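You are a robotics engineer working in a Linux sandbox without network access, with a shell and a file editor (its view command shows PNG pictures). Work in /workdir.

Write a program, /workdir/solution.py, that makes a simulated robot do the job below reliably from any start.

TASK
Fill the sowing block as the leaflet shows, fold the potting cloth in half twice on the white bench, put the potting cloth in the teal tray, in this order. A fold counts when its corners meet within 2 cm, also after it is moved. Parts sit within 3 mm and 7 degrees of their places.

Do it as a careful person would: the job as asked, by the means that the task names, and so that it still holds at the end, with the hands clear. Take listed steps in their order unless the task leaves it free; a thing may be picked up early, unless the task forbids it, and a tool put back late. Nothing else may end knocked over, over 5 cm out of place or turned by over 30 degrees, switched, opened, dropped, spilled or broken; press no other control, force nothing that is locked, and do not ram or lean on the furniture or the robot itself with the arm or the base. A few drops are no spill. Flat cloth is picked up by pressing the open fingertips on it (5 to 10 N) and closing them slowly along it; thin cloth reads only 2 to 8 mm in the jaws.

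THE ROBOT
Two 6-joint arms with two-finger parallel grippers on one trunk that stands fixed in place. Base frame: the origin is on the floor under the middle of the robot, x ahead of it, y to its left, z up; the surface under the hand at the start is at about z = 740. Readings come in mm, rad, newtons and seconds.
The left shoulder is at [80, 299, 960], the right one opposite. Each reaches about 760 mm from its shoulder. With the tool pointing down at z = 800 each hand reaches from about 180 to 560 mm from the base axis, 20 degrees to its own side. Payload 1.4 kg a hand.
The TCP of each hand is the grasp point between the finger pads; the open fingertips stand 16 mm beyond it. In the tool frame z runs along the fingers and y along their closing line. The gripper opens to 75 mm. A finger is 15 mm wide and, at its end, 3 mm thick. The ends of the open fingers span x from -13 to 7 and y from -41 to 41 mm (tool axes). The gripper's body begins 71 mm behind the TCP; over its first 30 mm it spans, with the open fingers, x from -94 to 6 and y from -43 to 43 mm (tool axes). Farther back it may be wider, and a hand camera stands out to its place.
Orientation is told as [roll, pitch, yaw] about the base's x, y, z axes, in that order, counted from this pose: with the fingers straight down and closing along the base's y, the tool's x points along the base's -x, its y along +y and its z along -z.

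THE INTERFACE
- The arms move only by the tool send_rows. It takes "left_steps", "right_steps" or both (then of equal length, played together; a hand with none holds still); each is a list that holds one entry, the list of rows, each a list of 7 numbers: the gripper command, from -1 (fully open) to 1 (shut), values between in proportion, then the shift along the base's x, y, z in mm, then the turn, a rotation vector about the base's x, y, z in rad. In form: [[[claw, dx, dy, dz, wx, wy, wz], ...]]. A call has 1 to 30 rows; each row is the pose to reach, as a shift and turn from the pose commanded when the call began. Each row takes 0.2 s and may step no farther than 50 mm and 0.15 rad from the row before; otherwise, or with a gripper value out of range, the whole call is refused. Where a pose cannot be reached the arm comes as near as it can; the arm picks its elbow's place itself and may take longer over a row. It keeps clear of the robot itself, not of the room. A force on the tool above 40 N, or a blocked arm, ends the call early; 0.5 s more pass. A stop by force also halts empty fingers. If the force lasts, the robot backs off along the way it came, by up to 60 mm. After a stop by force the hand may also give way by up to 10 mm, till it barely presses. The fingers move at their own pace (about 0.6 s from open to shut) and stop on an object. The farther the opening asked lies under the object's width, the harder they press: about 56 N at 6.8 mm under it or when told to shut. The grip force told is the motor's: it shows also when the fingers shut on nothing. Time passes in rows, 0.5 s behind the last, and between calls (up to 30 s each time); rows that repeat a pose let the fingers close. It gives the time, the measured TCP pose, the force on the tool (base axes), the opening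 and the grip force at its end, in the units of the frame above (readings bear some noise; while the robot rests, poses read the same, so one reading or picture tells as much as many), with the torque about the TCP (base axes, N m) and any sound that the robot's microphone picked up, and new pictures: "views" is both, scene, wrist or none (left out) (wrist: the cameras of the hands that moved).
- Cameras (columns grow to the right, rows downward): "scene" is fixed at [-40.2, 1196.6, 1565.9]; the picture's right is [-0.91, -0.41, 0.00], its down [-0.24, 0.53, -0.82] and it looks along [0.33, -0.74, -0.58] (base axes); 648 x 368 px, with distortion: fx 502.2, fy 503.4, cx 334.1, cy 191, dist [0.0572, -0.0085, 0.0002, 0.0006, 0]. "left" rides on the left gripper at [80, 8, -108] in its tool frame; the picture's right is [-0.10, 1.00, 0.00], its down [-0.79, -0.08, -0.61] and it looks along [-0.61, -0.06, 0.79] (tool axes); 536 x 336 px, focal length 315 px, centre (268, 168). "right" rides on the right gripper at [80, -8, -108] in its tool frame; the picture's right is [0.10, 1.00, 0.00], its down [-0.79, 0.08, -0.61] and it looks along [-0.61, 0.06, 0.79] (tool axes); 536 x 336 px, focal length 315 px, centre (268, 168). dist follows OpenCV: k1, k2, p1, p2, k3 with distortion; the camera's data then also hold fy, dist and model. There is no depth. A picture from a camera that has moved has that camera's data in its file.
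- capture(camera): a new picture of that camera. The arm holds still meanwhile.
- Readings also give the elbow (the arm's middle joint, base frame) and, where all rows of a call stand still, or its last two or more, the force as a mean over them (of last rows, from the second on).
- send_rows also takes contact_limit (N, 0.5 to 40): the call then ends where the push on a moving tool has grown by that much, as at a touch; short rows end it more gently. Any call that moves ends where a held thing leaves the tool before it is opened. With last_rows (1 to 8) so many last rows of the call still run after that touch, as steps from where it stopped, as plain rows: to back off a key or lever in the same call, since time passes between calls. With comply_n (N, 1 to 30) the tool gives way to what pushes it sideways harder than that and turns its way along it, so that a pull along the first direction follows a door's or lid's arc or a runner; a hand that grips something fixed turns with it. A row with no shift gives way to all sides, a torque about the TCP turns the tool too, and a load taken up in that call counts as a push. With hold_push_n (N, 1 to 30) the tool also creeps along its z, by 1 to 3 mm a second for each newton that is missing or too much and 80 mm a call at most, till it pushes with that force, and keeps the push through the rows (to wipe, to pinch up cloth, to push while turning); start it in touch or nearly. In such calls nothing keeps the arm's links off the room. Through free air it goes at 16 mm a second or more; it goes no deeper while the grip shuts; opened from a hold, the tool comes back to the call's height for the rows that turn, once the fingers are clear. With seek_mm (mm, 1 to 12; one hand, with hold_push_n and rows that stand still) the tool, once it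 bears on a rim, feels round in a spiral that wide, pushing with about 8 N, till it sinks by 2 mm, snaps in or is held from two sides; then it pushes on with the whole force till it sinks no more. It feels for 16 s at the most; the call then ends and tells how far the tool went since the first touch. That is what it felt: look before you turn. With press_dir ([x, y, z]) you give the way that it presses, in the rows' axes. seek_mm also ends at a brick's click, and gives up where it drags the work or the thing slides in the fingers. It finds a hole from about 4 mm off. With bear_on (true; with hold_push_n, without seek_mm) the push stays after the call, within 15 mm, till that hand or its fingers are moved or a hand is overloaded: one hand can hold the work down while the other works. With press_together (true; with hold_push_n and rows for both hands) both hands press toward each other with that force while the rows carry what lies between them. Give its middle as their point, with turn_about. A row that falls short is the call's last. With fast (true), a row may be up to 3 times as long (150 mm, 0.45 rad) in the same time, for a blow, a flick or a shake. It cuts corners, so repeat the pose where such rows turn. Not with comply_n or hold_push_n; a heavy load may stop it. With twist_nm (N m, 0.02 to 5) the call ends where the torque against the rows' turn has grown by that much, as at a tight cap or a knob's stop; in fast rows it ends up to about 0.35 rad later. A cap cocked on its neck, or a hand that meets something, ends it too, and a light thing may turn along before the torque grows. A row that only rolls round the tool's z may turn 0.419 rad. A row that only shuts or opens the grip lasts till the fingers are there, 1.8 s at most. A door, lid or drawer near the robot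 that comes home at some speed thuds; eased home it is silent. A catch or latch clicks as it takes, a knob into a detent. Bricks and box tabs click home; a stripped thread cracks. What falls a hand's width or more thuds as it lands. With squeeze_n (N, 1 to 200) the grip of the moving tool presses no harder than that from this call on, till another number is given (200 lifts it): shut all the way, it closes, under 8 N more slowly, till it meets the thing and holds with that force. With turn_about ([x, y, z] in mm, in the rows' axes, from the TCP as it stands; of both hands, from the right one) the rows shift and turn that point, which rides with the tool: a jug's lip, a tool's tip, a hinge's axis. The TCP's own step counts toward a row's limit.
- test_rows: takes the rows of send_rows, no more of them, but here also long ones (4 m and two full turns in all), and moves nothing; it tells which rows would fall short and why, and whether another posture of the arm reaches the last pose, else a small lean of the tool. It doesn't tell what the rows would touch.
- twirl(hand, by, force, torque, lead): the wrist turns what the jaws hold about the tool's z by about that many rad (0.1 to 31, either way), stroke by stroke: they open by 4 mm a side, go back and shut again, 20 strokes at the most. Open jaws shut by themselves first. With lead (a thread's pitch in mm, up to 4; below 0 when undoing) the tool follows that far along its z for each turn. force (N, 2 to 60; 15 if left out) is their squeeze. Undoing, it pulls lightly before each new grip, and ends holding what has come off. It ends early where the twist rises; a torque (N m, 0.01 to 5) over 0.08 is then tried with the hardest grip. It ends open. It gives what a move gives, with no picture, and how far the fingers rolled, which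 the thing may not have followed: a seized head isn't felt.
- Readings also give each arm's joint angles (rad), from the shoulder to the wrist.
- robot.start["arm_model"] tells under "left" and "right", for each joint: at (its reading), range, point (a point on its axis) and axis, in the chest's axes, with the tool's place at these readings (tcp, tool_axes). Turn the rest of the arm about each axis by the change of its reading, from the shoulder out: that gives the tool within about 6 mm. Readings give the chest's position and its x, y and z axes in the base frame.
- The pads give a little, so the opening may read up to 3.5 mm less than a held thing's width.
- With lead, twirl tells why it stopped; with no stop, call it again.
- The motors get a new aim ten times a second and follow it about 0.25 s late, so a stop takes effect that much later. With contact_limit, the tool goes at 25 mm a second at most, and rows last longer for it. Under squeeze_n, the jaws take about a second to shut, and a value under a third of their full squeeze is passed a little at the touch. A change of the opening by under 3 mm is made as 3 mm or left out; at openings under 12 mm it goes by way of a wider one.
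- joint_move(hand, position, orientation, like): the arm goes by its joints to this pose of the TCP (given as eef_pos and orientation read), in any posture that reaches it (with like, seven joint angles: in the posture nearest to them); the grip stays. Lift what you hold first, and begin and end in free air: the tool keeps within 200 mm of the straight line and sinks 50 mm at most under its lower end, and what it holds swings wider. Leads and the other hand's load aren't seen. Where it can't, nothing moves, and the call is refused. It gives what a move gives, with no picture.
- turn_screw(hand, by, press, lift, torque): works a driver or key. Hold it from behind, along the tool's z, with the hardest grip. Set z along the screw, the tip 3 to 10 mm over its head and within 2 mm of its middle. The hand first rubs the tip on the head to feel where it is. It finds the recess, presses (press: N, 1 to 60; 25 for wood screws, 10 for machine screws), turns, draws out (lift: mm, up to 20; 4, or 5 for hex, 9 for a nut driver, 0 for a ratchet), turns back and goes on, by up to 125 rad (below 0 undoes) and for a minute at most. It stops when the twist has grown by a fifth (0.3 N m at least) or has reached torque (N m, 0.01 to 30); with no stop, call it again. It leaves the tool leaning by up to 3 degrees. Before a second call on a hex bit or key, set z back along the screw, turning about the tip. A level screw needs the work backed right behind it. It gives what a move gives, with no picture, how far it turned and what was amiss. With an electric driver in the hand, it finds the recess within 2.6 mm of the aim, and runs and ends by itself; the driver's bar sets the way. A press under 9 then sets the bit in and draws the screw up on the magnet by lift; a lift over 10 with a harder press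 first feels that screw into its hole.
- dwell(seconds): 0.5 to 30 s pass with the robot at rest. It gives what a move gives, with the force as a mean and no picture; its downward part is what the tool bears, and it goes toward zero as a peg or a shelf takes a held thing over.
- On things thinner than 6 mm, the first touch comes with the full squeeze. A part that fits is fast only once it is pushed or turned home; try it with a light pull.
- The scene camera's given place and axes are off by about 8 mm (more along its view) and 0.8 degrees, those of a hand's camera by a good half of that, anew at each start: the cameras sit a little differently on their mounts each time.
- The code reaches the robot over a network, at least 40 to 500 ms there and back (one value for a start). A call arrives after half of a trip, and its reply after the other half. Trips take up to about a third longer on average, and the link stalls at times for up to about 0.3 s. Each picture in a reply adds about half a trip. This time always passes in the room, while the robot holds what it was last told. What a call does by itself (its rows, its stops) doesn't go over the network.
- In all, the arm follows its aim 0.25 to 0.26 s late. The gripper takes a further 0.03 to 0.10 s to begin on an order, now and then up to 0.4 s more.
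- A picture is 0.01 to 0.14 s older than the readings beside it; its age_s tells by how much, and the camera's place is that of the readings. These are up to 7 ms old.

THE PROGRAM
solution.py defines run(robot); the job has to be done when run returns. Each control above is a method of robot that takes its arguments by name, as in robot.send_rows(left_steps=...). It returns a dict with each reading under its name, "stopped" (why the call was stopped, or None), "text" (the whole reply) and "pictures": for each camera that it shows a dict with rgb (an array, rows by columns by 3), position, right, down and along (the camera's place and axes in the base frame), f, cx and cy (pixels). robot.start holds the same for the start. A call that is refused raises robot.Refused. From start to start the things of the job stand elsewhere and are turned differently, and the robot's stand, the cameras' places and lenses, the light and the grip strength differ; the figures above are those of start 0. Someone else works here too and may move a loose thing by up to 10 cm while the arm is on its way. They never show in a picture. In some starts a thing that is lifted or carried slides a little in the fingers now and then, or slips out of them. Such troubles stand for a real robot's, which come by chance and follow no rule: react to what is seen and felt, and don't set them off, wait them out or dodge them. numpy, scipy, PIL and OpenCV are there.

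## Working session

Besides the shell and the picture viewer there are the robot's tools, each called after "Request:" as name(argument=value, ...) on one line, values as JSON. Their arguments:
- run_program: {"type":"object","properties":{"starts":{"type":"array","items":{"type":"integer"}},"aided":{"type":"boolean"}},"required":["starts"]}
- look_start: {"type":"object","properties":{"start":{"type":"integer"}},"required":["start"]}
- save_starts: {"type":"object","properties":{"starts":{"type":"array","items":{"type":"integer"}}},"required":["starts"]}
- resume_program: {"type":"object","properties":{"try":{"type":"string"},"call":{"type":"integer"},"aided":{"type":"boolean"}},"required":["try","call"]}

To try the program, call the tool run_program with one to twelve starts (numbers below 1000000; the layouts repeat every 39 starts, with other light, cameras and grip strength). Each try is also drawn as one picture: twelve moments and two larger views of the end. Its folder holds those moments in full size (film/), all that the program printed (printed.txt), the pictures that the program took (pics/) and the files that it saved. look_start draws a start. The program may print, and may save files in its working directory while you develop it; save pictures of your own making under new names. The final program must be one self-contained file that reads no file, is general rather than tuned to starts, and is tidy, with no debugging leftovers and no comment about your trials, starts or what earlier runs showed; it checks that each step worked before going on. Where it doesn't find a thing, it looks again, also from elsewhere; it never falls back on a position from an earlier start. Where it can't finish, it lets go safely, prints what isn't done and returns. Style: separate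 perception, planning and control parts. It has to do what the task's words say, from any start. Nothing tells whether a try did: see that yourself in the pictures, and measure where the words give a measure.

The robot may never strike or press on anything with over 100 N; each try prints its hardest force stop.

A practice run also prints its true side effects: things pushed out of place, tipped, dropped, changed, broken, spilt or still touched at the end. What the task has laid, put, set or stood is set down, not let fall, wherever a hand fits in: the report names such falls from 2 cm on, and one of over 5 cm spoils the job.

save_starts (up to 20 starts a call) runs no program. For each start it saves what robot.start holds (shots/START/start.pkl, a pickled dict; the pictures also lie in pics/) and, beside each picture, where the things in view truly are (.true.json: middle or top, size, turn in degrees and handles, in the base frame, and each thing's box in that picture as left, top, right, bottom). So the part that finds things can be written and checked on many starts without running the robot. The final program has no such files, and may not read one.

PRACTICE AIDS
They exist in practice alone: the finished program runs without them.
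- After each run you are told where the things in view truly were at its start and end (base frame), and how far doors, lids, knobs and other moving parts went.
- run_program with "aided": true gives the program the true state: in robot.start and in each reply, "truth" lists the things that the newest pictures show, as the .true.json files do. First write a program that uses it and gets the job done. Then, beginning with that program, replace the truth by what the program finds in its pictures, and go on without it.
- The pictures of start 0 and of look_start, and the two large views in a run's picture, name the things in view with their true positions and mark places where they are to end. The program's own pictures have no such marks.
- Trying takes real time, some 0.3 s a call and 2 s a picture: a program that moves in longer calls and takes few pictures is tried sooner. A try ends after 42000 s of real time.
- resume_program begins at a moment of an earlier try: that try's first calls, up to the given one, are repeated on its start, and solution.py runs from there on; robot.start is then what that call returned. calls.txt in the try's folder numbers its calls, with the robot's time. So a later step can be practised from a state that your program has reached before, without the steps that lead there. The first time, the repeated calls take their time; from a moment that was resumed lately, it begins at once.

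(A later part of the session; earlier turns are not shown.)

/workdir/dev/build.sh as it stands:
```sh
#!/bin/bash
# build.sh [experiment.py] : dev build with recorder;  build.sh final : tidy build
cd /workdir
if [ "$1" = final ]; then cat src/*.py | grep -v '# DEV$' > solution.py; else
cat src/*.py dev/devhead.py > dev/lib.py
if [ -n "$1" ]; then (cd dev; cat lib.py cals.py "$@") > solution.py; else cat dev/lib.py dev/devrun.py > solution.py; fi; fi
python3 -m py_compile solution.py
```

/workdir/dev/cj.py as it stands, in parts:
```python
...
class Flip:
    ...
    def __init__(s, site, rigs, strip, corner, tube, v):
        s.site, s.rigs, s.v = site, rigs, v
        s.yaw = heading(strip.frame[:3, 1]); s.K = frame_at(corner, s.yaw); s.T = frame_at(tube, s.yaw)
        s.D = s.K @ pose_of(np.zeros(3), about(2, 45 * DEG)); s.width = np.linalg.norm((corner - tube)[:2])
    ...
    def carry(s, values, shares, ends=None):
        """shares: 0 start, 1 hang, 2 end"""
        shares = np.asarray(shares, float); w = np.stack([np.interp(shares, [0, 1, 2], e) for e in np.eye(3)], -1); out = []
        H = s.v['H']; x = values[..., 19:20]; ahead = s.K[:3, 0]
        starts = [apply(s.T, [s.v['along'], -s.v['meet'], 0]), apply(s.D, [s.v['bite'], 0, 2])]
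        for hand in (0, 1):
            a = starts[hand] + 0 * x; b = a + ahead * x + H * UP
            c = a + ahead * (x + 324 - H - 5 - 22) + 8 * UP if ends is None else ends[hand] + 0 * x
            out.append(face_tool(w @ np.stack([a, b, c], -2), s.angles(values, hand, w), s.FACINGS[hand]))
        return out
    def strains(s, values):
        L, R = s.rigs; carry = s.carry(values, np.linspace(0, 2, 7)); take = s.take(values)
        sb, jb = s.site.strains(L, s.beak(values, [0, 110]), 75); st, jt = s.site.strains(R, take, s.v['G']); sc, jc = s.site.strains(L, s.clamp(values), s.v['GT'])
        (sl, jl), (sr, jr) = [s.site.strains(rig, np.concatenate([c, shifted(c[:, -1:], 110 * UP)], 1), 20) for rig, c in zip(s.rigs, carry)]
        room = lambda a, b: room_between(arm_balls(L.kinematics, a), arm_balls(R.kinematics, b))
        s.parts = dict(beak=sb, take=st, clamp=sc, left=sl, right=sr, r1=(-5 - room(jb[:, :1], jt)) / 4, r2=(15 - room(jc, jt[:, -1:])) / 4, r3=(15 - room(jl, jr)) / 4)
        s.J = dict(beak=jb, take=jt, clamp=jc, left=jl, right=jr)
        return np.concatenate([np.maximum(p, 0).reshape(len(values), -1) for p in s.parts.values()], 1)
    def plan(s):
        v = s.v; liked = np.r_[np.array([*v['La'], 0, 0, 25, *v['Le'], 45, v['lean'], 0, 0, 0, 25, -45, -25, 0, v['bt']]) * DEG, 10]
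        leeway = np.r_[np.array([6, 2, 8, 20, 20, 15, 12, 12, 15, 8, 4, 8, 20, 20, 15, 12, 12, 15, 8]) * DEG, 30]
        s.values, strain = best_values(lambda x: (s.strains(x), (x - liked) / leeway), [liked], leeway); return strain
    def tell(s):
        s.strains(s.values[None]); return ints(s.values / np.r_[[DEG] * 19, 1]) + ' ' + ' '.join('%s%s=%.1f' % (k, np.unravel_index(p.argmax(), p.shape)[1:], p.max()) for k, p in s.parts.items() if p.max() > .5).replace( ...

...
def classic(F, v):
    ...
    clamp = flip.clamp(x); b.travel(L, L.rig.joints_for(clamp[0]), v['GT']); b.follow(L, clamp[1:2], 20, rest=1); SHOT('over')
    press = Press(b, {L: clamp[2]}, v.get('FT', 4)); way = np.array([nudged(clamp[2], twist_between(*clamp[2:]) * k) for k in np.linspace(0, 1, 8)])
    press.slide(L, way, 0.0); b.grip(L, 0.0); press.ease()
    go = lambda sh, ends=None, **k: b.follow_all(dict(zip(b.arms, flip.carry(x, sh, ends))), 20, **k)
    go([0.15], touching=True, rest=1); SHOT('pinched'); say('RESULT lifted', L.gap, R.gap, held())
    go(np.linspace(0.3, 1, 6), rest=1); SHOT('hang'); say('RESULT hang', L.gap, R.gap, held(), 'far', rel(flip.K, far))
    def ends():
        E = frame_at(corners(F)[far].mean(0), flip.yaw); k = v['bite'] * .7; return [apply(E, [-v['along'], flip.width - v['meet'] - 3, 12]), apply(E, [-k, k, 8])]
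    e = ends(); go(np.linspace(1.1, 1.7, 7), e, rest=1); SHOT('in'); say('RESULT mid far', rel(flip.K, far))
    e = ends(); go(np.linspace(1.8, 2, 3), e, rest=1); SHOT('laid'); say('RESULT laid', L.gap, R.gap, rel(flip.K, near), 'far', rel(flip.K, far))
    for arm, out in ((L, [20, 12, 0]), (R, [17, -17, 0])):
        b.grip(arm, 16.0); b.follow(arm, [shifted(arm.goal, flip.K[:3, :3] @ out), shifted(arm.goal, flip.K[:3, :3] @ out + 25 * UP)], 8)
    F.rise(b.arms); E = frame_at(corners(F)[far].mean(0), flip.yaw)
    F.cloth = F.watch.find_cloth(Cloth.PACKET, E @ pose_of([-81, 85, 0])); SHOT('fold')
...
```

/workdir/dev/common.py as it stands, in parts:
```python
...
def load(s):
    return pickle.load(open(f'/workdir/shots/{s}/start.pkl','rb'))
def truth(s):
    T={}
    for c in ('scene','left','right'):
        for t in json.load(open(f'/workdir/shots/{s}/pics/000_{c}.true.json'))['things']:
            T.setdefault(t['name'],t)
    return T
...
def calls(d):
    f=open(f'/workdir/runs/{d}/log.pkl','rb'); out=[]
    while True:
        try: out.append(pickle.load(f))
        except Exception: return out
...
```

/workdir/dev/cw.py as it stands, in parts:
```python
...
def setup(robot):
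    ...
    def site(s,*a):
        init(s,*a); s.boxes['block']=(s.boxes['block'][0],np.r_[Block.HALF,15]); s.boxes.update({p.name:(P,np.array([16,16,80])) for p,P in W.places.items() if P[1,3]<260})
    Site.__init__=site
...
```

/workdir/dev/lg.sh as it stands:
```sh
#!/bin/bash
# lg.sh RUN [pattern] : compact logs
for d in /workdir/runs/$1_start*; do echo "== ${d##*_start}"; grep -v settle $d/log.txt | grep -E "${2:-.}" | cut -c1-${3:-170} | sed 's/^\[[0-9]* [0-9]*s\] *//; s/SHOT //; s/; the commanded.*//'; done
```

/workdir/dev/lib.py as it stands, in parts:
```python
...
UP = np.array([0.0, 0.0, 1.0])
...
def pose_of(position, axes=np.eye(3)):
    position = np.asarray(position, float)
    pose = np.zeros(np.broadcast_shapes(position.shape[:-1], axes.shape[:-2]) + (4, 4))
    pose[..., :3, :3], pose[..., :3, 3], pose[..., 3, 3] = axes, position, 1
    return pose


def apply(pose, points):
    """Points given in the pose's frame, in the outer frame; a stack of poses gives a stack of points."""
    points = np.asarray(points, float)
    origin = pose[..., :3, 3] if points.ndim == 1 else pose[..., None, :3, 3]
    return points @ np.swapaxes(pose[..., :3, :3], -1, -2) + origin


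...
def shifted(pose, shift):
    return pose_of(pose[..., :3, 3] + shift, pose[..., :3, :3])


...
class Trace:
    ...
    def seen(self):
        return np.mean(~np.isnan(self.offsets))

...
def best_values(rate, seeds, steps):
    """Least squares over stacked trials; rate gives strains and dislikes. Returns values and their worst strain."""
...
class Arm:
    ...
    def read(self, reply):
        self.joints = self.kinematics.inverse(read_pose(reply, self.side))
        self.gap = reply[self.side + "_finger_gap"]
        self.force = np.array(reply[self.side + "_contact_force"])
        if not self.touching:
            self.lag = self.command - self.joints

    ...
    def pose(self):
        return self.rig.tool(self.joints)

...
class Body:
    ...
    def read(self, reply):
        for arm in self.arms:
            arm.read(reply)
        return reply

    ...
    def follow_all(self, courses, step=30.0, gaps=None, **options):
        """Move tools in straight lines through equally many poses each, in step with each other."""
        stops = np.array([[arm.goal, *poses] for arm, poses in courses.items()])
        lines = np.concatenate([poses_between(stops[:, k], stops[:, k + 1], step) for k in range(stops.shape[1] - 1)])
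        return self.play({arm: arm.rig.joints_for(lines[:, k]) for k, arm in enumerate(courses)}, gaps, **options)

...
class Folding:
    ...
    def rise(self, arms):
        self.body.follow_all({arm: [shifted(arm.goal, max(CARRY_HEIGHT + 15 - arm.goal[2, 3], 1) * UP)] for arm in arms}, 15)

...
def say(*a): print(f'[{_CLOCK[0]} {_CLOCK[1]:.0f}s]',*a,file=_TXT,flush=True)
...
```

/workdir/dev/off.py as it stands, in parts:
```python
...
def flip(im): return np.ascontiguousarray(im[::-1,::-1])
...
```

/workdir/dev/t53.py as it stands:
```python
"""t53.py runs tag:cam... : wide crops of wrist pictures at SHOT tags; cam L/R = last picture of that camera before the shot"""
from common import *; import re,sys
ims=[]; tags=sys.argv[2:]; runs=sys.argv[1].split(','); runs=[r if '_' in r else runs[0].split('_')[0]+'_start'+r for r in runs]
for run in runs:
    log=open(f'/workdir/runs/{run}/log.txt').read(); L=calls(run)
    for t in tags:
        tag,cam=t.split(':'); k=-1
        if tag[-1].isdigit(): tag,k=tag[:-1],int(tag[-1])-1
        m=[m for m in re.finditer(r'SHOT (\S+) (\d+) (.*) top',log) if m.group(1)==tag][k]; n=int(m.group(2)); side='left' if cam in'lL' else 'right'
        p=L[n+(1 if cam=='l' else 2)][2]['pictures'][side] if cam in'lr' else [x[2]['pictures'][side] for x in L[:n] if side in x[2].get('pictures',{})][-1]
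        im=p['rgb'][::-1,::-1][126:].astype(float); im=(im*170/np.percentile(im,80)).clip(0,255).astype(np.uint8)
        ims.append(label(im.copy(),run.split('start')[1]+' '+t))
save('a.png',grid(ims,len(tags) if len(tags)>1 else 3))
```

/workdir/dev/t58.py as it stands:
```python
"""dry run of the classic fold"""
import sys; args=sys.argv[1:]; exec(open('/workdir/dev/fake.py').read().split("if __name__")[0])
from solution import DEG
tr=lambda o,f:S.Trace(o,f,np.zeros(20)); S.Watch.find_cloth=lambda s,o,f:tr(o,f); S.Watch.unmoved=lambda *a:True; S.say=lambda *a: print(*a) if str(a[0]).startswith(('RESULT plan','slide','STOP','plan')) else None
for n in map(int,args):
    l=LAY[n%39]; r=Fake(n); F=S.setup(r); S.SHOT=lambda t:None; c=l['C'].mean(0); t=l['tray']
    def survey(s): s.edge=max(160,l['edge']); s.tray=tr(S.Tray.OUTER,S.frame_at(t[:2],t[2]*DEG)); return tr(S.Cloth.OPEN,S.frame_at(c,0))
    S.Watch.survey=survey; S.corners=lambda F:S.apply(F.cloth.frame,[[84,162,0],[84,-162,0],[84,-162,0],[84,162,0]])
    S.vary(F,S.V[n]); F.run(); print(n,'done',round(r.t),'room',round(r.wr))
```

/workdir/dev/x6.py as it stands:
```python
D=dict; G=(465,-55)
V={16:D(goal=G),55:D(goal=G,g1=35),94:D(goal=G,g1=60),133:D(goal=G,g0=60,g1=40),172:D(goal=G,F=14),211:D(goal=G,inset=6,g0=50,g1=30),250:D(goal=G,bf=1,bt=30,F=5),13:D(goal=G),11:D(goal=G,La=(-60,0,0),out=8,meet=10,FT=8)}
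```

```bash
cd /workdir/dev; ls ../runs | tail -12 | tr '\n' ' '; python3 - <<'E'
from common import *
import glob,pickle
LAY=pickle.load(open('layouts.pkl','rb')); seen={}
for n in range(39):
    T=truth(n)
    if 'sowing leaflet' in T: seen[n]=T['sowing leaflet']
for d in sorted(glob.glob('/workdir/runs/04[5-7]_start*'))+sorted(glob.glob('/workdir/runs/02[0-2]_start*')):
    n=int(d.split('start')[1])%39
    if n in seen: continue
    try: L=calls(d.split('/')[-1])
    except Exception as e: continue
    for c in L:
        for t in c[2].get('truth',[]):
            if t['name']=='sowing leaflet': seen[n]=t
for n,t in sorted(seen.items()): print(n,int(LAY[n]['edge']),np.round(LAY[n]['block'][:2]).astype(int),np.round(t['centre']).astype(int),end=' | ')
print(t)
E
```

```text
046_start6 046_start94 047_start11 047_start12 047_start13 047_start133 047_start16 047_start172 047_start211 047_start250 047_start55 047_start94 2 303 [602 335] [851 305 873] | 4 303 [640 317] [879 316 873] | 6 153 [507 291] [704 209 873] | 7 253 [617 266] [825 170 873] | 10 303 [654 307] [836 200 873] | 11 253 [598 337] [817 310 873] | 12 303 [676 299] [882 267 873] | 13 303 [623 280] [821 377 873] | 14 203 [530 311] [745 326 873] | 16 153 [499 247] [720 210 873] | 18 203 [513 250] [744 192 873] | 23 303 [634 317] [882 250 873] | 24 153 [531 337] [726 252 873] | 30 203 [552 238] [782 161 873] | 34 203 [552 298] [771 245 873] | 36 153 [524 271] [720 267 873] | {'name': 'sowing leaflet', 'centre': [720.0, 267.0, 873.0], 'size': [420.0, 193.0, 265.0], 'yaw': -87.0, 'tilt': 0, 'foot_top_z': [740.0, 1005.0]}
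```

```bash
cd /workdir; python3 - <<'E'
s=open('dev/cw.py').read()
s=s.replace("init(s,*a); s.boxes['block']","init(s,*a); s.boxes['leaflet']=(pose_of([45,60,0])@s.boxes['leaflet'][0],s.boxes['leaflet'][1]); s.boxes['block']")
open('dev/cw.py','w').write(s)
s=open('dev/t58.py').read()
s=s.replace("S.corners=lambda F:S.apply(F.cloth.frame,[[84,162,0],[84,-162,0],[84,-162,0],[84,162,0]])","S.corners=lambda F:S.apply(F.cloth.frame,[[84,y,0] for y in (lambda e:(e,-162,-162,e))(162 if F.body.right.pose[2,3]<800 and F.body.right.pose[0,3]<400 or F.body.right.gap>10 else 20)])")
open('dev/t58.py','w').write(s)
E
sed -i 's/G=(465,-55)/G=(452,-50)/' dev/x6.py; dev/build.sh cw.py cj.py x6.py; cd dev; python3 t58.py 16 13 11
```

```text
plan 0.2 [308, -75, 1, 13, 12, 13, 12, 0, 0, 13, 1, 19, 20]
slide 0 0.2 [454.9  -49.69 -87.29 -39.28  84.13   0.49  -0.    39.1 ]
RESULT plan 0.6 -65 0 0 0 0 25 62 -30 4 39 31 15 0 0 25 -51 -24 3 38 0 take((1), (7))=0.6
CLOSE 37 8 10 0 |CLOSE 38 0 10 4 |CLOSE 41 4 5 6 |Traceback (most recent call last):
  File "/workdir/dev/t58.py", line 9, in <module>
    S.vary(F,S.V[n]); F.run(); print(n,'done',round(r.t),'room',round(r.wr))
                      ~~~~~^^
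  File "/workdir/solution.py", line 2417, in run
    F.fold(first_fold, np.array([max(edge + 180, 460), -40, 0]), [15, 100, 8 * DEG], 12, Cloth.STRIP); classic(F, {**BASE, **v})
                                                                                                       ~~~~~~~^^^^^^^^^^^^^^^^^^
  File "/workdir/solution.py", line 2412, in classic
    F.rise(b.arms); E = frame_at(corners(F)[far].mean(0), flip.yaw)
    ~~~~~~^^^^^^^^
  File "/workdir/solution.py", line 2151, in rise
    self.body.follow_all({arm: [shifted(arm.goal, max(CARRY_HEIGHT + 15 - arm.goal[2, 3], 1) * UP)] for arm in arms}, 15)
    ~~~~~~~~~~~~~~~~~~~~^^^^^^^^^^^^^^^^^^^^^^^^^^^^^^^^^^^^^^^^^^^^^^^^^^^^^^^^^^^^^^^^^^^^^^^^^^^^^^^^^^^^^^^^^^^^^^^^^
  File "/workdir/solution.py", line 1595, in follow_all
    return self.play({arm: arm.rig.joints_for(lines[:, k]) for k, arm in enumerate(courses)}, gaps, **options)
           ~~~~~~~~~^^^^^^^^^^^^^^^^^^^^^^^^^^^^^^^^^^^^^^^^^^^^^^^^^^^^^^^^^^^^^^^^^^^^^^^^^^^^^^^^^^^^^^^^^^
  File "/workdir/solution.py", line 1576, in play
    reply = self.robot.send_rows(views="none", **steps, **options)
  File "/workdir/solution.py", line 2267, in call
    r=getattr(s.robot,n)(**k); pickle.dump((n,k,r),s.f); s.f.flush(); _CLOCK[0]+=1; _CLOCK[1]=r.get('time_s',_CLOCK[1]); s.note(r); s.last=r
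  File "<string>", line 19, in send_rows
AssertionError: ('step', 'right', np.float64(23.011880232795555), np.float64(0.1613177957290131))
```

```bash
cd /workdir; python3 - <<'E'
s=open('dev/cj.py').read()
s=s.replace("        s.site, s.rigs, s.v = site, rigs, v\n","        s.site, s.rigs, s.v, s.ends = site, rigs, v, None\n")
s=s.replace("carry = s.carry(values, np.linspace(0, 2, 7));","carry = s.carry(values, np.linspace(0, 2, 7), s.ends);")
s=s.replace("(x + 324 - H - 5 - 22)","(x + 324 - H - 5)")
s=s.replace("np.concatenate([c, shifted(c[:, -1:], 110 * UP)], 1), 20)","np.concatenate([c, shifted(c[:, -1:], [20, 0, 25]), shifted(c[:, -1:], [0, 0, 100])], 1), 20)")
s=s.replace("        s.values, strain = best_values(lambda x: (s.strains(x), (x - liked) / leeway), [liked], leeway); return strain",
"""        if s.ends is not None:
            free = np.isin(np.arange(20), (6, 7, 8, 15, 16, 17)); liked = np.where(free, liked, s.values); leeway = np.where(free, leeway, leeway / 300)
        s.values, strain = best_values(lambda x: (s.strains(x), (x - liked) / leeway), [liked], leeway); return strain""")
s=s.replace("    e = ends(); go(np.linspace(1.1, 1.7, 7), e, rest=1)","    e = flip.ends = ends(); strain = flip.plan(); x = flip.values; say('RESULT replan %.1f' % strain, flip.tell()); go(np.linspace(1.1, 1.7, 7), e, rest=1)")
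s=s.replace("    F.rise(b.arms); E =","    b.follow_all({a: [shifted(a.goal, [-25, 0, 85])] for a in b.arms}, 12); E =")
open('dev/cj.py','w').write(s)
E
sed -i "s/'RESULT plan',/'RESULT plan','RESULT rep',/" dev/t58.py; dev/build.sh cw.py cj.py x6.py; cd dev; python3 t58.py 16 13 11
```

```text
plan 0.2 [308, -75, 1, 13, 12, 13, 12, 0, 0, 13, 1, 19, 20]
slide 0 0.2 [454.9  -49.69 -87.29 -39.28  84.13   0.49  -0.    39.1 ]
RESULT plan 0.6 -65 0 0 0 1 24 62 -31 9 39 31 15 0 0 24 -50 -21 7 38 -3 take((1), (7))=0.6
CLOSE 37 8 10 0 |CLOSE 38 0 10 4 |CLOSE 41 4 5 6 |RESULT replan 0.6 -65 0 0 0 1 24 62 -30 7 39 31 15 0 0 24 -49 -21 5 38 -3 take((1), (7))=0.6
16 done 127 room 0
plan 1.2 [321, -65, 0, 25, 13, 24, 13, 11, 9, 8, 4, 20, 20]
slide 1 0.0 [ 483.03  -28.72    0.09 -122.42   32.51  151.47   -0.     -1.75]
plan 0.1 [320, -30, 1, 12, 12, 12, 12, -1, 0, 9, 6, 20, 20]
slide 1 1.2 [479.59 -72.42 -81.04   5.29  81.99  86.77  10.32  22.33]
RESULT plan 1.0 -65 0 14 1 3 31 63 -30 6 35 36 -2 5 8 29 -48 -18 14 41 -11 take((1), (2))=1.0
CLOSE 108 8 10 6 |CLOSE 109 0 10 9 |RESULT replan 1.0 -65 0 14 1 3 31 66 -34 4 35 36 -2 5 8 29 -56 -16 10 41 -11 take((1), (2))=1.0
13 done 153 room 6
plan 0.1 [309, -67, 2, 13, 12, 13, 12, -1, 0, 9, 2, 19, 20]
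slide 1 1.7 [449.21 -57.22 -86.11 -37.77  66.39   2.32   5.18  -7.95]
RESULT plan 1.1 -60 0 6 3 -3 30 61 -29 6 37 29 15 4 10 29 -52 -21 6 42 0 take((2), (7))=1.1
CLOSE 168 8 10 -4 |CLOSE 169 0 10 0 |CLOSE 172 4 5 5 |CLOSE 182 1 3 9 |CLOSE 183 0 13 10 |RESULT replan 1.1 -60 0 6 3 -3 30 62 -30 4 37 29 15 4 10 29 -45 -23 6 42 0 take((2), (7))=1.1
11 done 133 room -4
```

Request:
run_program(starts=[16,55,94,133,172,211,250,13,11], aided=true)

```text
start 16: the program ran to its end; ended at 346 s after 219 calls; force stops 2, the hardest at 50 N; side effects: none; picture: runs/048_start16/film.png
truly, at the start (base frame, mm): sowing block middle [499.0, 247.0, 754.0], turned -96.0 degrees; red seed tube middle [197.0, 170.0, 769.0], turned -68.0 degrees; yellow seed tube middle [308.0, 392.0, 769.0], turned 50.0 degrees; blue seed tube middle [356.0, 390.0, 769.0], turned -172.0 degrees; green seed tube middle [210.0, 452.0, 769.0], turned -107.0 degrees; purple seed tube middle [184.0, 294.0, 769.0], turned -54.0 degrees; soil tamper middle [307.0, 143.0, 775.0], turned 129.0 degrees; dust blower middle [359.0, 301.0, 782.0], turned -43.0 degrees; leaf brush middle [221.0, 356.0, 781.0], turned 102.0 degrees; dropper bottle middle [277.0, 293.0, 780.0], turned -9.0 degrees; seedling dibber middle [312.0, 219.0, 784.0], turned -116.0 degrees; potting cloth middle [379.0, -95.0, 741.0], its own corners [[187.0, 54.0, 742.0], [221.0, -268.0, 741.0], [562.0, -238.0, 741.0], [528.0, 84.0, 741.0]], 100% lying open; white bench top [498.0, -50.0, 740.0], turned -90.0 degrees; teal tray top [497.0, -458.0, 744.0], turned -101.0 degrees
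truly, at the end (base frame, mm): sowing block middle [499.0, 247.0, 754.0], turned -96.0 degrees; red seed tube middle [197.0, 170.0, 769.0], turned -68.0 degrees; yellow seed tube middle [308.0, 392.0, 769.0], turned 50.0 degrees; blue seed tube middle [356.0, 390.0, 769.0], turned -172.0 degrees; green seed tube middle [210.0, 452.0, 769.0], turned -107.0 degrees; purple seed tube middle [184.0, 294.0, 769.0], turned -54.0 degrees; soil tamper middle [307.0, 143.0, 775.0], turned 129.0 degrees; dust blower middle [359.0, 301.0, 782.0], turned -43.0 degrees; leaf brush middle [221.0, 356.0, 781.0], turned 102.0 degrees; dropper bottle middle [277.0, 293.0, 780.0], turned -9.0 degrees; seedling dibber middle [312.0, 219.0, 784.0], turned -116.0 degrees; potting cloth middle [472.0, -80.0, 746.0], its own corners [[618.0, -113.0, 741.0], [303.0, -168.0, 749.0], [596.0, -128.0, 749.0], [560.0, -166.0, 741.0]], 40% lying open; white bench top [498.0, -50.0, 740.0], turned -90.0 degrees; teal tray top [497.0, -458.0, 744.0], turned -101.0 degrees; sowing leaflet middle [720.0, 210.0, 873.0], turned -87.0 degrees

start 55: the program ran to its end; ended at 367 s after 217 calls; force stops 1, the hardest at 79 N; side effects: none; picture: runs/048_start55/film.png
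truly, at the start (base frame, mm): sowing block middle [499.0, 247.0, 754.0], turned -96.0 degrees; red seed tube middle [197.0, 170.0, 769.0], turned -68.0 degrees; yellow seed tube middle [308.0, 392.0, 769.0], turned 50.0 degrees; blue seed tube middle [356.0, 390.0, 769.0], turned -172.0 degrees; green seed tube middle [210.0, 452.0, 769.0], turned -107.0 degrees; purple seed tube middle [184.0, 294.0, 769.0], turned -54.0 degrees; soil tamper middle [307.0, 143.0, 775.0], turned 129.0 degrees; dust blower middle [359.0, 301.0, 782.0], turned -43.0 degrees; leaf brush middle [221.0, 356.0, 781.0], turned 102.0 degrees; dropper bottle middle [277.0, 293.0, 780.0], turned -9.0 degrees; seedling dibber middle [312.0, 219.0, 784.0], turned -116.0 degrees; potting cloth middle [379.0, -95.0, 741.0], its own corners [[187.0, 54.0, 742.0], [221.0, -268.0, 741.0], [562.0, -238.0, 741.0], [528.0, 84.0, 741.0]], 100% lying open; white bench top [498.0, -50.0, 740.0], turned -90.0 degrees; sowing leaflet middle [720.0, 210.0, 873.0], turned -87.0 degrees
truly, at the end (base frame, mm): sowing block middle [499.0, 247.0, 754.0], turned -96.0 degrees; yellow seed tube middle [308.0, 392.0, 769.0], turned 50.0 degrees; blue seed tube middle [356.0, 390.0, 769.0], turned -172.0 degrees; green seed tube middle [210.0, 452.0, 769.0], turned -107.0 degrees; purple seed tube middle [184.0, 294.0, 769.0], turned -54.0 degrees; soil tamper middle [307.0, 143.0, 775.0], turned 129.0 degrees; dust blower middle [359.0, 301.0, 782.0], turned -43.0 degrees; leaf brush middle [221.0, 356.0, 781.0], turned 102.0 degrees; dropper bottle middle [277.0, 293.0, 780.0], turned -9.0 degrees; seedling dibber middle [312.0, 219.0, 784.0], turned -116.0 degrees; potting cloth middle [490.0, -82.0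, 748.0], its own corners [[636.0, -105.0, 741.0], [320.0, -163.0, 744.0], [583.0, -136.0, 753.0], [574.0, -161.0, 741.0]], 38% lying open; white bench top [498.0, -50.0, 740.0], turned -90.0 degrees; teal tray middle [497.0, -458.0, 752.0], turned -101.0 degrees

start 94: the program ran to its end; ended at 303 s after 184 calls; force stops 2, the hardest at 100 N; side effects: none; picture: runs/048_start94/film.png
truly, at the start (base frame, mm): sowing block middle [499.0, 247.0, 754.0], turned -96.0 degrees; red seed tube middle [197.0, 170.0, 769.0], turned -68.0 degrees; yellow seed tube middle [308.0, 392.0, 769.0], turned 50.0 degrees; blue seed tube middle [356.0, 390.0, 769.0], turned -172.0 degrees; green seed tube middle [210.0, 452.0, 769.0], turned -107.0 degrees; purple seed tube middle [184.0, 294.0, 769.0], turned -54.0 degrees; soil tamper middle [307.0, 143.0, 775.0], turned 129.0 degrees; dust blower middle [359.0, 301.0, 782.0], turned -43.0 degrees; leaf brush middle [221.0, 356.0, 781.0], turned 102.0 degrees; dropper bottle middle [277.0, 293.0, 780.0], turned -9.0 degrees; seedling dibber middle [312.0, 219.0, 784.0], turned -116.0 degrees; potting cloth middle [379.0, -95.0, 741.0], its own corners [[187.0, 54.0, 742.0], [221.0, -268.0, 741.0], [562.0, -238.0, 741.0], [528.0, 84.0, 741.0]], 100% lying open; white bench top [498.0, -50.0, 740.0], turned -90.0 degrees
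truly, at the end (base frame, mm): sowing block middle [499.0, 247.0, 754.0], turned -96.0 degrees; red seed tube middle [197.0, 170.0, 769.0], turned -68.0 degrees; yellow seed tube middle [308.0, 392.0, 769.0], turned 50.0 degrees; blue seed tube middle [356.0, 390.0, 769.0], turned -172.0 degrees; green seed tube middle [210.0, 452.0, 769.0], turned -107.0 degrees; purple seed tube middle [184.0, 294.0, 769.0], turned -54.0 degrees; soil tamper middle [307.0, 143.0, 775.0], turned 129.0 degrees; leaf brush middle [221.0, 356.0, 781.0], turned 102.0 degrees; dropper bottle middle [277.0, 293.0, 780.0], turned -9.0 degrees; seedling dibber middle [312.0, 219.0, 784.0], turned -116.0 degrees; potting cloth middle [448.0, 7.0, 745.0], its own corners [[529.0, -93.0, 741.0], [482.0, -77.0, 746.0], [526.0, -62.0, 744.0], [524.0, -88.0, 743.0]], 29% lying open; white bench top [498.0, -50.0, 740.0], turned -90.0 degrees; teal tray top [497.0, -458.0, 744.0], turned -101.0 degrees; sowing leaflet middle [720.0, 210.0, 873.0], turned -87.0 degrees

start 133: the program ran to its end; ended at 371 s after 190 calls; force stops 1, the hardest at 52 N; side effects: none; picture: runs/048_start133/film.png
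truly, at the start (base frame, mm): sowing block middle [499.0, 247.0, 754.0], turned -96.0 degrees; red seed tube middle [197.0, 170.0, 769.0], turned -68.0 degrees; yellow seed tube middle [308.0, 392.0, 769.0], turned 50.0 degrees; blue seed tube middle [356.0, 390.0, 769.0], turned -172.0 degrees; green seed tube middle [210.0, 452.0, 769.0], turned -107.0 degrees; purple seed tube middle [184.0, 294.0, 769.0], turned -54.0 degrees; soil tamper middle [307.0, 143.0, 775.0], turned 129.0 degrees; dust blower middle [359.0, 301.0, 782.0], turned -43.0 degrees; leaf brush middle [221.0, 356.0, 781.0], turned 102.0 degrees; dropper bottle middle [277.0, 293.0, 780.0], turned -9.0 degrees; seedling dibber middle [312.0, 219.0, 784.0], turned -116.0 degrees; potting cloth middle [379.0, -95.0, 741.0], its own corners [[187.0, 54.0, 742.0], [221.0, -268.0, 741.0], [562.0, -238.0, 741.0], [528.0, 84.0, 741.0]], 100% lying open; white bench top [498.0, -50.0, 740.0], turned -90.0 degrees; teal tray top [497.0, -458.0, 744.0], turned -101.0 degrees
truly, at the end (base frame, mm): sowing block middle [499.0, 247.0, 754.0], turned -96.0 degrees; yellow seed tube middle [308.0, 392.0, 769.0], turned 50.0 degrees; blue seed tube middle [356.0, 390.0, 769.0], turned -172.0 degrees; green seed tube middle [210.0, 452.0, 769.0], turned -107.0 degrees; purple seed tube middle [184.0, 294.0, 769.0], turned -54.0 degrees; soil tamper middle [307.0, 143.0, 775.0], turned 129.0 degrees; dust blower middle [359.0, 301.0, 782.0], turned -43.0 degrees; leaf brush middle [221.0, 356.0, 781.0], turned 102.0 degrees; dropper bottle middle [277.0, 293.0, 780.0], turned -9.0 degrees; seedling dibber middle [312.0, 219.0, 784.0], turned -116.0 degrees; potting cloth middle [487.0, -85.0, 748.0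], its own corners [[593.0, -123.0, 741.0], [557.0, -132.0, 760.0], [583.0, -142.0, 747.0], [583.0, -133.0, 742.0]], 27% lying open; white bench top [498.0, -50.0, 740.0], turned -90.0 degrees; teal tray top [497.0, -458.0, 744.0], turned -101.0 degrees; sowing leaflet middle [720.0, 210.0, 873.0], turned -87.0 degrees

start 172: the program ran to its end; ended at 421 s after 223 calls; force stops 2, the hardest at 75 N; side effects: none; picture: runs/048_start172/film.png
truly, at the start (base frame, mm): sowing block middle [499.0, 247.0, 754.0], turned -96.0 degrees; red seed tube middle [197.0, 170.0, 769.0], turned -68.0 degrees; yellow seed tube middle [308.0, 392.0, 769.0], turned 50.0 degrees; blue seed tube middle [356.0, 390.0, 769.0], turned -172.0 degrees; green seed tube middle [210.0, 452.0, 769.0], turned -107.0 degrees; purple seed tube middle [184.0, 294.0, 769.0], turned -54.0 degrees; soil tamper middle [307.0, 143.0, 775.0], turned 129.0 degrees; dust blower middle [359.0, 301.0, 782.0], turned -43.0 degrees; leaf brush middle [221.0, 356.0, 781.0], turned 102.0 degrees; dropper bottle middle [277.0, 293.0, 780.0], turned -9.0 degrees; seedling dibber middle [312.0, 219.0, 784.0], turned -116.0 degrees; potting cloth middle [379.0, -95.0, 741.0], its own corners [[187.0, 54.0, 742.0], [221.0, -268.0, 741.0], [562.0, -238.0, 741.0], [528.0, 84.0, 741.0]], 100% lying open; white bench top [498.0, -50.0, 740.0], turned -90.0 degrees; sowing leaflet middle [720.0, 210.0, 873.0], turned -87.0 degrees
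truly, at the end (base frame, mm): sowing block middle [499.0, 247.0, 754.0], turned -96.0 degrees; red seed tube middle [197.0, 170.0, 769.0], turned -68.0 degrees; yellow seed tube middle [308.0, 392.0, 769.0], turned 50.0 degrees; blue seed tube middle [356.0, 390.0, 769.0], turned -172.0 degrees; green seed tube middle [210.0, 452.0, 769.0], turned -107.0 degrees; purple seed tube middle [184.0, 294.0, 769.0], turned -54.0 degrees; soil tamper middle [307.0, 143.0, 775.0], turned 129.0 degrees; dust blower middle [359.0, 301.0, 782.0], turned -43.0 degrees; leaf brush middle [221.0, 356.0, 781.0], turned 102.0 degrees; dropper bottle middle [277.0, 293.0, 780.0], turned -9.0 degrees; seedling dibber middle [312.0, 219.0, 784.0], turned -116.0 degrees; potting cloth middle [464.0, -71.0, 747.0], its own corners [[634.0, -95.0, 741.0], [319.0, -162.0, 741.0], [526.0, -146.0, 745.0], [565.0, -157.0, 741.0]], 44% lying open; white bench top [498.0, -50.0, 740.0], turned -90.0 degrees; teal tray middle [497.0, -458.0, 752.0], turned -101.0 degrees

start 211: the program ran to its end; ended at 270 s after 167 calls; force stops 2, the hardest at 77 N; side effects: potting cloth is still touched; picture: runs/048_start211/film.png
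truly, at the start (base frame, mm): sowing block middle [499.0, 247.0, 754.0], turned -96.0 degrees; red seed tube middle [197.0, 170.0, 769.0], turned -68.0 degrees; yellow seed tube middle [308.0, 392.0, 769.0], turned 50.0 degrees; blue seed tube middle [356.0, 390.0, 769.0], turned -172.0 degrees; green seed tube middle [210.0, 452.0, 769.0], turned -107.0 degrees; purple seed tube middle [184.0, 294.0, 769.0], turned -54.0 degrees; soil tamper middle [307.0, 143.0, 775.0], turned 129.0 degrees; dust blower middle [359.0, 301.0, 782.0], turned -43.0 degrees; leaf brush middle [221.0, 356.0, 781.0], turned 102.0 degrees; dropper bottle middle [277.0, 293.0, 780.0], turned -9.0 degrees; seedling dibber middle [312.0, 219.0, 784.0], turned -116.0 degrees; potting cloth middle [379.0, -95.0, 741.0], its own corners [[187.0, 54.0, 742.0], [221.0, -268.0, 741.0], [562.0, -238.0, 741.0], [528.0, 84.0, 741.0]], 100% lying open; white bench top [498.0, -50.0, 740.0], turned -90.0 degrees
truly, at the end (base frame, mm): sowing block middle [499.0, 247.0, 754.0], turned -96.0 degrees; red seed tube middle [197.0, 170.0, 769.0], turned -68.0 degrees; yellow seed tube middle [308.0, 392.0, 769.0], turned 50.0 degrees; blue seed tube middle [356.0, 390.0, 769.0], turned -172.0 degrees; green seed tube middle [210.0, 452.0, 769.0], turned -107.0 degrees; purple seed tube middle [184.0, 294.0, 769.0], turned -54.0 degrees; soil tamper middle [307.0, 143.0, 775.0], turned 129.0 degrees; dust blower middle [359.0, 301.0, 782.0], turned -43.0 degrees; leaf brush middle [221.0, 356.0, 781.0], turned 102.0 degrees; dropper bottle middle [277.0, 293.0, 780.0], turned -9.0 degrees; seedling dibber middle [312.0, 219.0, 784.0], turned -116.0 degrees; potting cloth middle [443.0, -64.0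, 762.0], its own corners [[623.0, -117.0, 741.0], [303.0, -149.0, 741.0], [325.0, -132.0, 892.0], [574.0, -157.0, 741.0]], 49% lying open; white bench top [498.0, -50.0, 740.0], turned -90.0 degrees; teal tray top [497.0, -458.0, 744.0], turned -101.0 degrees; teal tray middle [497.0, -458.0, 752.0], turned -101.0 degrees

start 250: the program ran to its end; ended at 360 s after 214 calls; force stops 0; side effects: none; picture: runs/048_start250/film.png
truly, at the start (base frame, mm): sowing block middle [499.0, 247.0, 754.0], turned -96.0 degrees; red seed tube middle [197.0, 170.0, 769.0], turned -68.0 degrees; yellow seed tube middle [308.0, 392.0, 769.0], turned 50.0 degrees; blue seed tube middle [356.0, 390.0, 769.0], turned -172.0 degrees; green seed tube middle [210.0, 452.0, 769.0], turned -107.0 degrees; purple seed tube middle [184.0, 294.0, 769.0], turned -54.0 degrees; soil tamper middle [307.0, 143.0, 775.0], turned 129.0 degrees; dust blower middle [359.0, 301.0, 782.0], turned -43.0 degrees; leaf brush middle [221.0, 356.0, 781.0], turned 102.0 degrees; dropper bottle middle [277.0, 293.0, 780.0], turned -9.0 degrees; seedling dibber middle [312.0, 219.0, 784.0], turned -116.0 degrees; potting cloth middle [379.0, -95.0, 741.0], its own corners [[187.0, 54.0, 742.0], [221.0, -268.0, 741.0], [562.0, -238.0, 741.0], [528.0, 84.0, 741.0]], 100% lying open; white bench top [498.0, -50.0, 740.0], turned -90.0 degrees; sowing leaflet middle [720.0, 210.0, 873.0], turned -87.0 degrees
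truly, at the end (base frame, mm): sowing block middle [499.0, 247.0, 754.0], turned -96.0 degrees; red seed tube middle [197.0, 170.0, 769.0], turned -68.0 degrees; yellow seed tube middle [308.0, 392.0, 769.0], turned 50.0 degrees; blue seed tube middle [356.0, 390.0, 769.0], turned -172.0 degrees; green seed tube middle [210.0, 452.0, 769.0], turned -107.0 degrees; purple seed tube middle [184.0, 294.0, 769.0], turned -54.0 degrees; soil tamper middle [307.0, 143.0, 775.0], turned 129.0 degrees; dust blower middle [359.0, 301.0, 782.0], turned -43.0 degrees; leaf brush middle [221.0, 356.0, 781.0], turned 102.0 degrees; dropper bottle middle [277.0, 293.0, 780.0], turned -9.0 degrees; seedling dibber middle [312.0, 219.0, 784.0], turned -116.0 degrees; potting cloth middle [456.0, -86.0, 745.0], its own corners [[628.0, -119.0, 741.0], [311.0, -169.0, 741.0], [466.0, -212.0, 748.0], [566.0, -176.0, 741.0]], 48% lying open; white bench top [498.0, -50.0, 740.0], turned -90.0 degrees; teal tray top [497.0, -458.0, 744.0], turned -101.0 degrees; teal tray middle [497.0, -458.0, 752.0], turned -101.0 degrees

start 13: the program ran to its end; ended at 430 s after 210 calls; force stops 0; side effects: none; picture: runs/048_start13/film.png
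truly, at the start (base frame, mm): sowing block middle [623.0, 280.0, 754.0], turned -88.0 degrees; red seed tube middle [672.0, 474.0, 769.0], turned 107.0 degrees; yellow seed tube middle [474.0, 239.0, 769.0], turned 177.0 degrees; blue seed tube middle [526.0, 207.0, 769.0], turned 41.0 degrees; green seed tube middle [496.0, 316.0, 769.0], turned -158.0 degrees; purple seed tube middle [453.0, 480.0, 769.0], turned 36.0 degrees; soil tamper middle [341.0, 192.0, 775.0], turned -159.0 degrees; dust blower middle [434.0, 379.0, 782.0], turned -24.0 degrees; leaf brush middle [400.0, 163.0, 781.0], turned -118.0 degrees; dropper bottle middle [465.0, 160.0, 780.0], turned 138.0 degrees; seedling dibber middle [386.0, 468.0, 784.0], turned -163.0 degrees; potting cloth middle [562.0, -51.0, 741.0], its own corners [[371.0, 99.0, 742.0], [403.0, -223.0, 741.0], [744.0, -195.0, 741.0], [712.0, 127.0, 741.0]], 100% lying open; white bench top [648.0, 0.0, 740.0], turned -90.0 degrees; teal tray top [611.0, -352.0, 744.0], turned -95.0 degrees
truly, at the end (base frame, mm): sowing block middle [623.0, 280.0, 754.0], turned -88.0 degrees; red seed tube middle [672.0, 474.0, 769.0], turned 107.0 degrees; yellow seed tube middle [474.0, 239.0, 769.0], turned 177.0 degrees; blue seed tube middle [526.0, 207.0, 769.0], turned 41.0 degrees; green seed tube middle [496.0, 316.0, 769.0], turned -158.0 degrees; purple seed tube middle [453.0, 480.0, 769.0], turned 36.0 degrees; soil tamper middle [341.0, 192.0, 775.0], turned -159.0 degrees; dust blower middle [434.0, 379.0, 782.0], turned -24.0 degrees; leaf brush middle [400.0, 163.0, 781.0], turned -118.0 degrees; dropper bottle middle [465.0, 160.0, 780.0], turned 138.0 degrees; potting cloth middle [492.0, -114.0, 749.0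], its own corners [[603.0, -149.0, 741.0], [562.0, -147.0, 756.0], [587.0, -166.0, 762.0], [593.0, -152.0, 743.0]], 27% lying open; white bench top [648.0, 0.0, 740.0], turned -90.0 degrees; teal tray top [611.0, -352.0, 744.0], turned -95.0 degrees; teal tray middle [611.0, -352.0, 752.0], turned -95.0 degrees; potted blunt-leaved haworthia middle [928.0, -340.0, 778.0], turned -95.0 degrees

start 11: the program ran to its end; ended at 288 s after 155 calls; force stops 0; side effects: potting cloth is still touched; picture: runs/048_start11/film.png
truly, at the start (base frame, mm): sowing block middle [598.0, 337.0, 754.0], turned -72.0 degrees; red seed tube middle [437.0, 446.0, 769.0], turned 99.0 degrees; yellow seed tube middle [401.0, 359.0, 769.0], turned -3.0 degrees; blue seed tube middle [552.0, 142.0, 769.0], turned 13.0 degrees; green seed tube middle [464.0, 218.0, 769.0], turned -7.0 degrees; purple seed tube middle [344.0, 147.0, 769.0], turned 26.0 degrees; soil tamper middle [332.0, 318.0, 775.0], turned -93.0 degrees; dust blower middle [287.0, 375.0, 782.0], turned 103.0 degrees; leaf brush middle [390.0, 304.0, 781.0], turned -36.0 degrees; dropper bottle middle [473.0, 120.0, 780.0], turned 164.0 degrees; seedling dibber middle [300.0, 211.0, 784.0], turned 17.0 degrees; potting cloth middle [457.0, -96.0, 741.0], its own corners [[272.0, 62.0, 742.0], [291.0, -261.0, 741.0], [634.0, -247.0, 741.0], [614.0, 76.0, 741.0]], 100% lying open; white bench top [598.0, -50.0, 740.0], turned -90.0 degrees; teal tray top [582.0, -432.0, 744.0], turned -78.0 degrees
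truly, at the end (base frame, mm): sowing block middle [598.0, 337.0, 754.0], turned -72.0 degrees; red seed tube middle [437.0, 446.0, 769.0], turned 99.0 degrees; yellow seed tube middle [401.0, 359.0, 769.0], turned -3.0 degrees; blue seed tube middle [552.0, 142.0, 769.0], turned 13.0 degrees; green seed tube middle [464.0, 218.0, 769.0], turned -7.0 degrees; purple seed tube middle [344.0, 147.0, 769.0], turned 26.0 degrees; soil tamper middle [332.0, 318.0, 775.0], turned -93.0 degrees; dust blower middle [287.0, 375.0, 782.0], turned 103.0 degrees; leaf brush middle [390.0, 304.0, 781.0], turned -36.0 degrees; dropper bottle middle [476.0, 121.0, 780.0], turned 168.0 degrees; seedling dibber middle [300.0, 211.0, 784.0], turned 17.0 degrees; potting cloth middle [447.0, -62.0, 742.0], its own corners [[609.0, -150.0, 741.0], [293.0, -136.0, 741.0], [286.0, -137.0, 747.0], [604.0, -146.0, 743.0]], 51% lying open; white bench top [598.0, -50.0, 740.0], turned -90.0 degrees; teal tray top [582.0, -432.0, 744.0], turned -78.0 degrees; teal tray middle [582.0, -432.0, 752.0], turned -78.0 degrees
```

```bash
cd /workdir; dev/lg.sh 048 'RESULT (flat|beak|under|grip|lift|hang|laid|S|P|FAIL)|STOP' 130 | grep -v '^RESULT plan' | sed 's/RESULT //' | cut -c1-110
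```

```text
== 11
S fold 7 at 382 -67 1 | 83,170 77,-153 82,-158 78,165
S slid 8 at 468 -92 -68 | 82,168 77,-152 82,-156 77,163
S slid 7 at 452 -62 -91 | 81,166 76,-157 79,-161 76,161
flat 7,1,0 2,2,2
STOP ["right(row 4: the arm would meet the robot's body; short by 6.0 mm and 0.0 rad)"]
beak 6,2,0 1,5,6
STOP ["right(row 1: the arm would meet the robot's body; short by 11.0 mm and 0.0 rad)"]
STOP ["right(row 1: the arm would meet the robot's body; short by 4.0 mm and 0.0 rad)"]
STOP ["right(row 1: the arm would meet the robot's body; short by 4.0 mm and 0.0 rad)"]
STOP ["right(row 1: the arm would meet the robot's body; short by 4.0 mm and 0.0 rad)"]
STOP ["right(row 1: the arm would meet the robot's body; short by 4.0 mm and 0.0 rad)"]
STOP ["right(row 1: the arm would meet the robot's body; short by 4.0 mm and 0.0 rad)"]
STOP ["right(row 1: the arm would meet the robot's body; short by 4.0 mm and 0.0 rad)"]
STOP ["right(row 1: the arm would meet the robot's body; short by 6.0 mm and 0.0 rad)"]
under 6,2,0 1,6,6
FAILED =r.get('time_s',_CLOCK[1]); s.note(r); s.last=r
== 13
S fold 9 at 379 -41 1 | 84,170 82,-152 81,-160 79,163
S slid 8 at 473 -68 -80 | 84,167 82,-149 82,-156 80,161
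flat 8,-7,0 3,-2,2
beak 8,-5,0 4,-11,4
under 13,-6,-1 14,-13,4
grip 3.3 -3,0,6 -4,0,-7
lifted 0.0 3.1 -1,1,6 -4,0,-8
hang 0.0 2.3 -3,0,6 -3,0,-7 far 236,-24,2 247,-24,0
laid 0.0 2.3 234,-9,7 231,-14,19 far 264,-20,2 274,-18,0
P fold 44 at 495 -104 23 | 82,-84 45,-66 60,-93 71,-83
== 133
STOP stopped in row 1 (left hand): the force on the tool passed its limit at 52 N (the readings are from after
S fold 12 at 383 -73 2 | 75,172 78,-152 79,-161 81,162
S slid 12 at 457 -47 -83 | 76,170 78,-152 79,-161 80,160
flat 10,-5,0 3,1,2
beak 10,-3,4 4,0,9
under 14,-5,4 8,-1,9
grip 2.5 5,1,6 -10,1,-24
lifted 0.0 2.2 3,2,5 -10,1,-23
hang 0.0 2.5 4,2,6 -10,1,-23 far 245,-22,1 256,-13,0
laid 0.0 2.5 237,-3,9 242,-11,39 far 276,-21,1 288,-11,0
P fold 42 at 492 -77 16 | 84,-73 47,-71 69,-88 72,-79
== 16
S fold 7 at 379 -73 2 | 85,166 79,-156 80,-161 80,162
S slid 7 at 457 -56 -81 | 85,165 78,-154 79,-159 81,161
flat 7,-1,0 3,1,2
beak 5,2,0 1,2,10
STOP stopped in row 11 (right hand): the force on the tool passed its limit at 44 N (the readings are from aft
under 2,-1,0 1,4,12
STOP stopped in row 3 (right hand): the force on the tool passed its limit at 50 N (the readings are from afte
grip 1.4 -3,17,5 -5,1,-8
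lifted 0.0 1.4 1,23,15 -5,1,-9
hang 0.0 1.4 84,31,121 -5,0,-9 far 242,-44,0 309,0,0
laid 0.0 1.4 -10,-4,10 264,-13,19 far 243,-43,0 308,-1,0
P fold 320 at 500 -75 -6 | 121,-25 -186,-112 101,-42 69,-84
== 172
S fold 23 at 377 -73 2 | 69,178 81,-146 81,-162 82,160
S slid 23 at 460 -56 -80 | 67,178 81,-142 82,-160 81,160
flat 16,-12,0 4,0,0
beak 16,-6,0 3,-4,6
STOP stopped in row 10 (right hand): the force on the tool passed its limit at 40 N (the readings are from aft
under 13,-7,0 1,-1,4
STOP stopped in row 4 (right hand): the force on the tool passed its limit at 75 N (the readings are from afte
grip 1.5 -1,14,2 -9,0,-3
lifted 0.0 1.5 3,13,21 -9,0,-3
hang 0.0 1.5 69,27,129 -9,0,-4 far 249,-32,0 328,18,0
STOP ['right(row 19: joint 5 at its end (1 is at the shoulder); short by 4.0 mm and 0.07 rad)']
STOP ['right(row 1: joint 5 at its end (1 is at the shoulder); short by 3.0 mm and 0.087 rad)']
laid 0.0 1.5 6,4,0 188,4,69 far 249,-32,0 328,18,0
P fold 322 at 491 -69 -2 | 144,-22 -169,-99 37,-76 77,-86
== 211
S fold 11 at 378 -77 1 | 87,167 80,-157 80,-160 83,157
S slid 11 at 455 -48 -84 | 84,170 81,-154 82,-157 81,160
flat 5,-3,0 3,-1,2
beak 4,-1,0 6,8,10
STOP stopped in row 9 (right hand): the force on the tool passed its limit at 44 N (the readings are from afte
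under 1,-2,0 -1,3,8
STOP stopped in row 2 (right hand): the force on the tool passed its limit at 77 N (the readings are from afte
grip 1.5 3,14,4 -3,0,-2
lifted 0.3 1.5 5,26,14 -3,0,-1
hang 0.3 1.3 74,32,127 -4,-1,-1 far 266,-39,0 319,-5,0
FAILED r.get('time_s',_CLOCK[1]); s.note(r); s.last=r
== 250
S fold 8 at 378 -77 1 | 87,168 79,-156 80,-159 80,163
S slid 9 at 459 -59 -81 | 84,167 78,-154 79,-157 77,162
flat 6,-2,0 3,-1,2
beak 6,-2,0 2,4,3
under 8,-2,0 21,3,3
grip 1.6 3,22,-3 -6,0,-1
lifted 0.0 1.6 2,21,20 -6,0,0
hang 0.0 1.4 77,33,127 -6,0,-2 far 247,-51,0 317,-5,0
STOP ['right(row 19: joint 5 at its end (1 is at the shoulder); short by 13.0 mm and 0.087 rad)']
STOP ['right(row 1: joint 5 at its end (1 is at the shoulder); short by 11.0 mm and 0.087 rad)']
laid 0.0 1.4 -4,-4,0 182,-9,68 far 247,-51,0 317,-5,0
P fold 321 at 452 -89 17 | 159,-81 -158,-34 -23,-121 83,-117
== 55
S fold 7 at 377 -75 1 | 86,168 78,-155 79,-160 81,163
S slid 7 at 460 -49 -82 | 82,168 77,-154 77,-160 79,163
flat 8,-2,0 3,2,2
beak 9,-10,7 7,-4,21
under 11,-16,0 15,-5,18
STOP stopped in row 1 (right hand): the force on the tool passed its limit at 79 N (the readings are from afte
grip 1.2 5,12,8 2,1,1
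lifted 0.0 1.2 6,22,15 3,1,1
hang 0.0 1.2 82,31,122 2,1,0 far 237,-50,0 310,-8,0
laid 0.0 1.2 7,-12,4 260,-19,13 far 258,-46,0 328,1,0
P fold 321 at 514 -69 -7 | 125,-21 -182,-116 76,-58 70,-84
== 94
S fold 8 at 378 -77 2 | 87,166 76,-158 78,-162 82,160
S slid 8 at 456 -50 -84 | 83,166 74,-158 76,-161 78,159
flat 5,2,0 2,3,2
beak 5,2,0 0,9,4
STOP stopped in row 7 (right hand): the force on the tool passed its limit at 46 N (the readings are from afte
under 3,2,0 0,6,4
STOP stopped in row 3 (right hand): the force on the tool passed its limit at 100 N (the readings are from aft
grip 0.0 3,5,10 -2,7,6
lifted 2.6 0.0 -25,28,21 -25,35,15
hang 2.6 0.0 -10,85,131 -36,74,111 far 231,34,2 235,30,0
laid 2.6 0.0 177,48,6 229,60,3 far 224,34,2 228,29,0
P fold 50 at 452 3 -5 | 85,-89 37,-77 80,-59 80,-85
```

```bash
cd /workdir/dev; python3 t53.py 048_start16,55,133,13,94 beak:l beak:r under:r; python3 - <<'E'
from common import *
L=calls('048_start94')
for i,c in enumerate(L):
    if c[2].get('stopped'):
        for k in (i-1,i):
            r=L[k][2]; print(k,L[k][0],{a:(np.round(r[a+'_eef_pos']).tolist(),np.round(r[a+'_contact_force']).tolist(),r[a+'_finger_gap']) for a in('left','right')} if 'left_eef_pos' in r else '')
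        print(c[2]['stopped'][:300])
E
```

```text
120 send_rows {'left': ([338.0, -96.0, 763.0], [-0.0, 1.0, 9.0], 58.2), 'right': ([293.0, -132.0, 792.0], [-1.0, -1.0, 0.0], 45.1)}
121 send_rows {'left': ([340.0, -100.0, 768.0], [2.0, -2.0, 0.0], 58.2), 'right': ([295.0, -130.0, 786.0], [-0.0, -0.0, 2.0], 45.1)}
stopped in row 7 (right hand): the force on the tool passed its limit at 46 N (the readings are from after the stop); the commanded pose is now the measured one
125 capture 
126 send_rows {'left': ([339.0, -99.0, 766.0], [-1.0, 1.0, -0.0], 61.1), 'right': ([296.0, -127.0, 782.0], [-1.0, 0.0, -0.0], 33.9)}
stopped in row 3 (right hand): the force on the tool passed its limit at 100 N (the readings are from after the stop); the commanded pose is now the measured one
```

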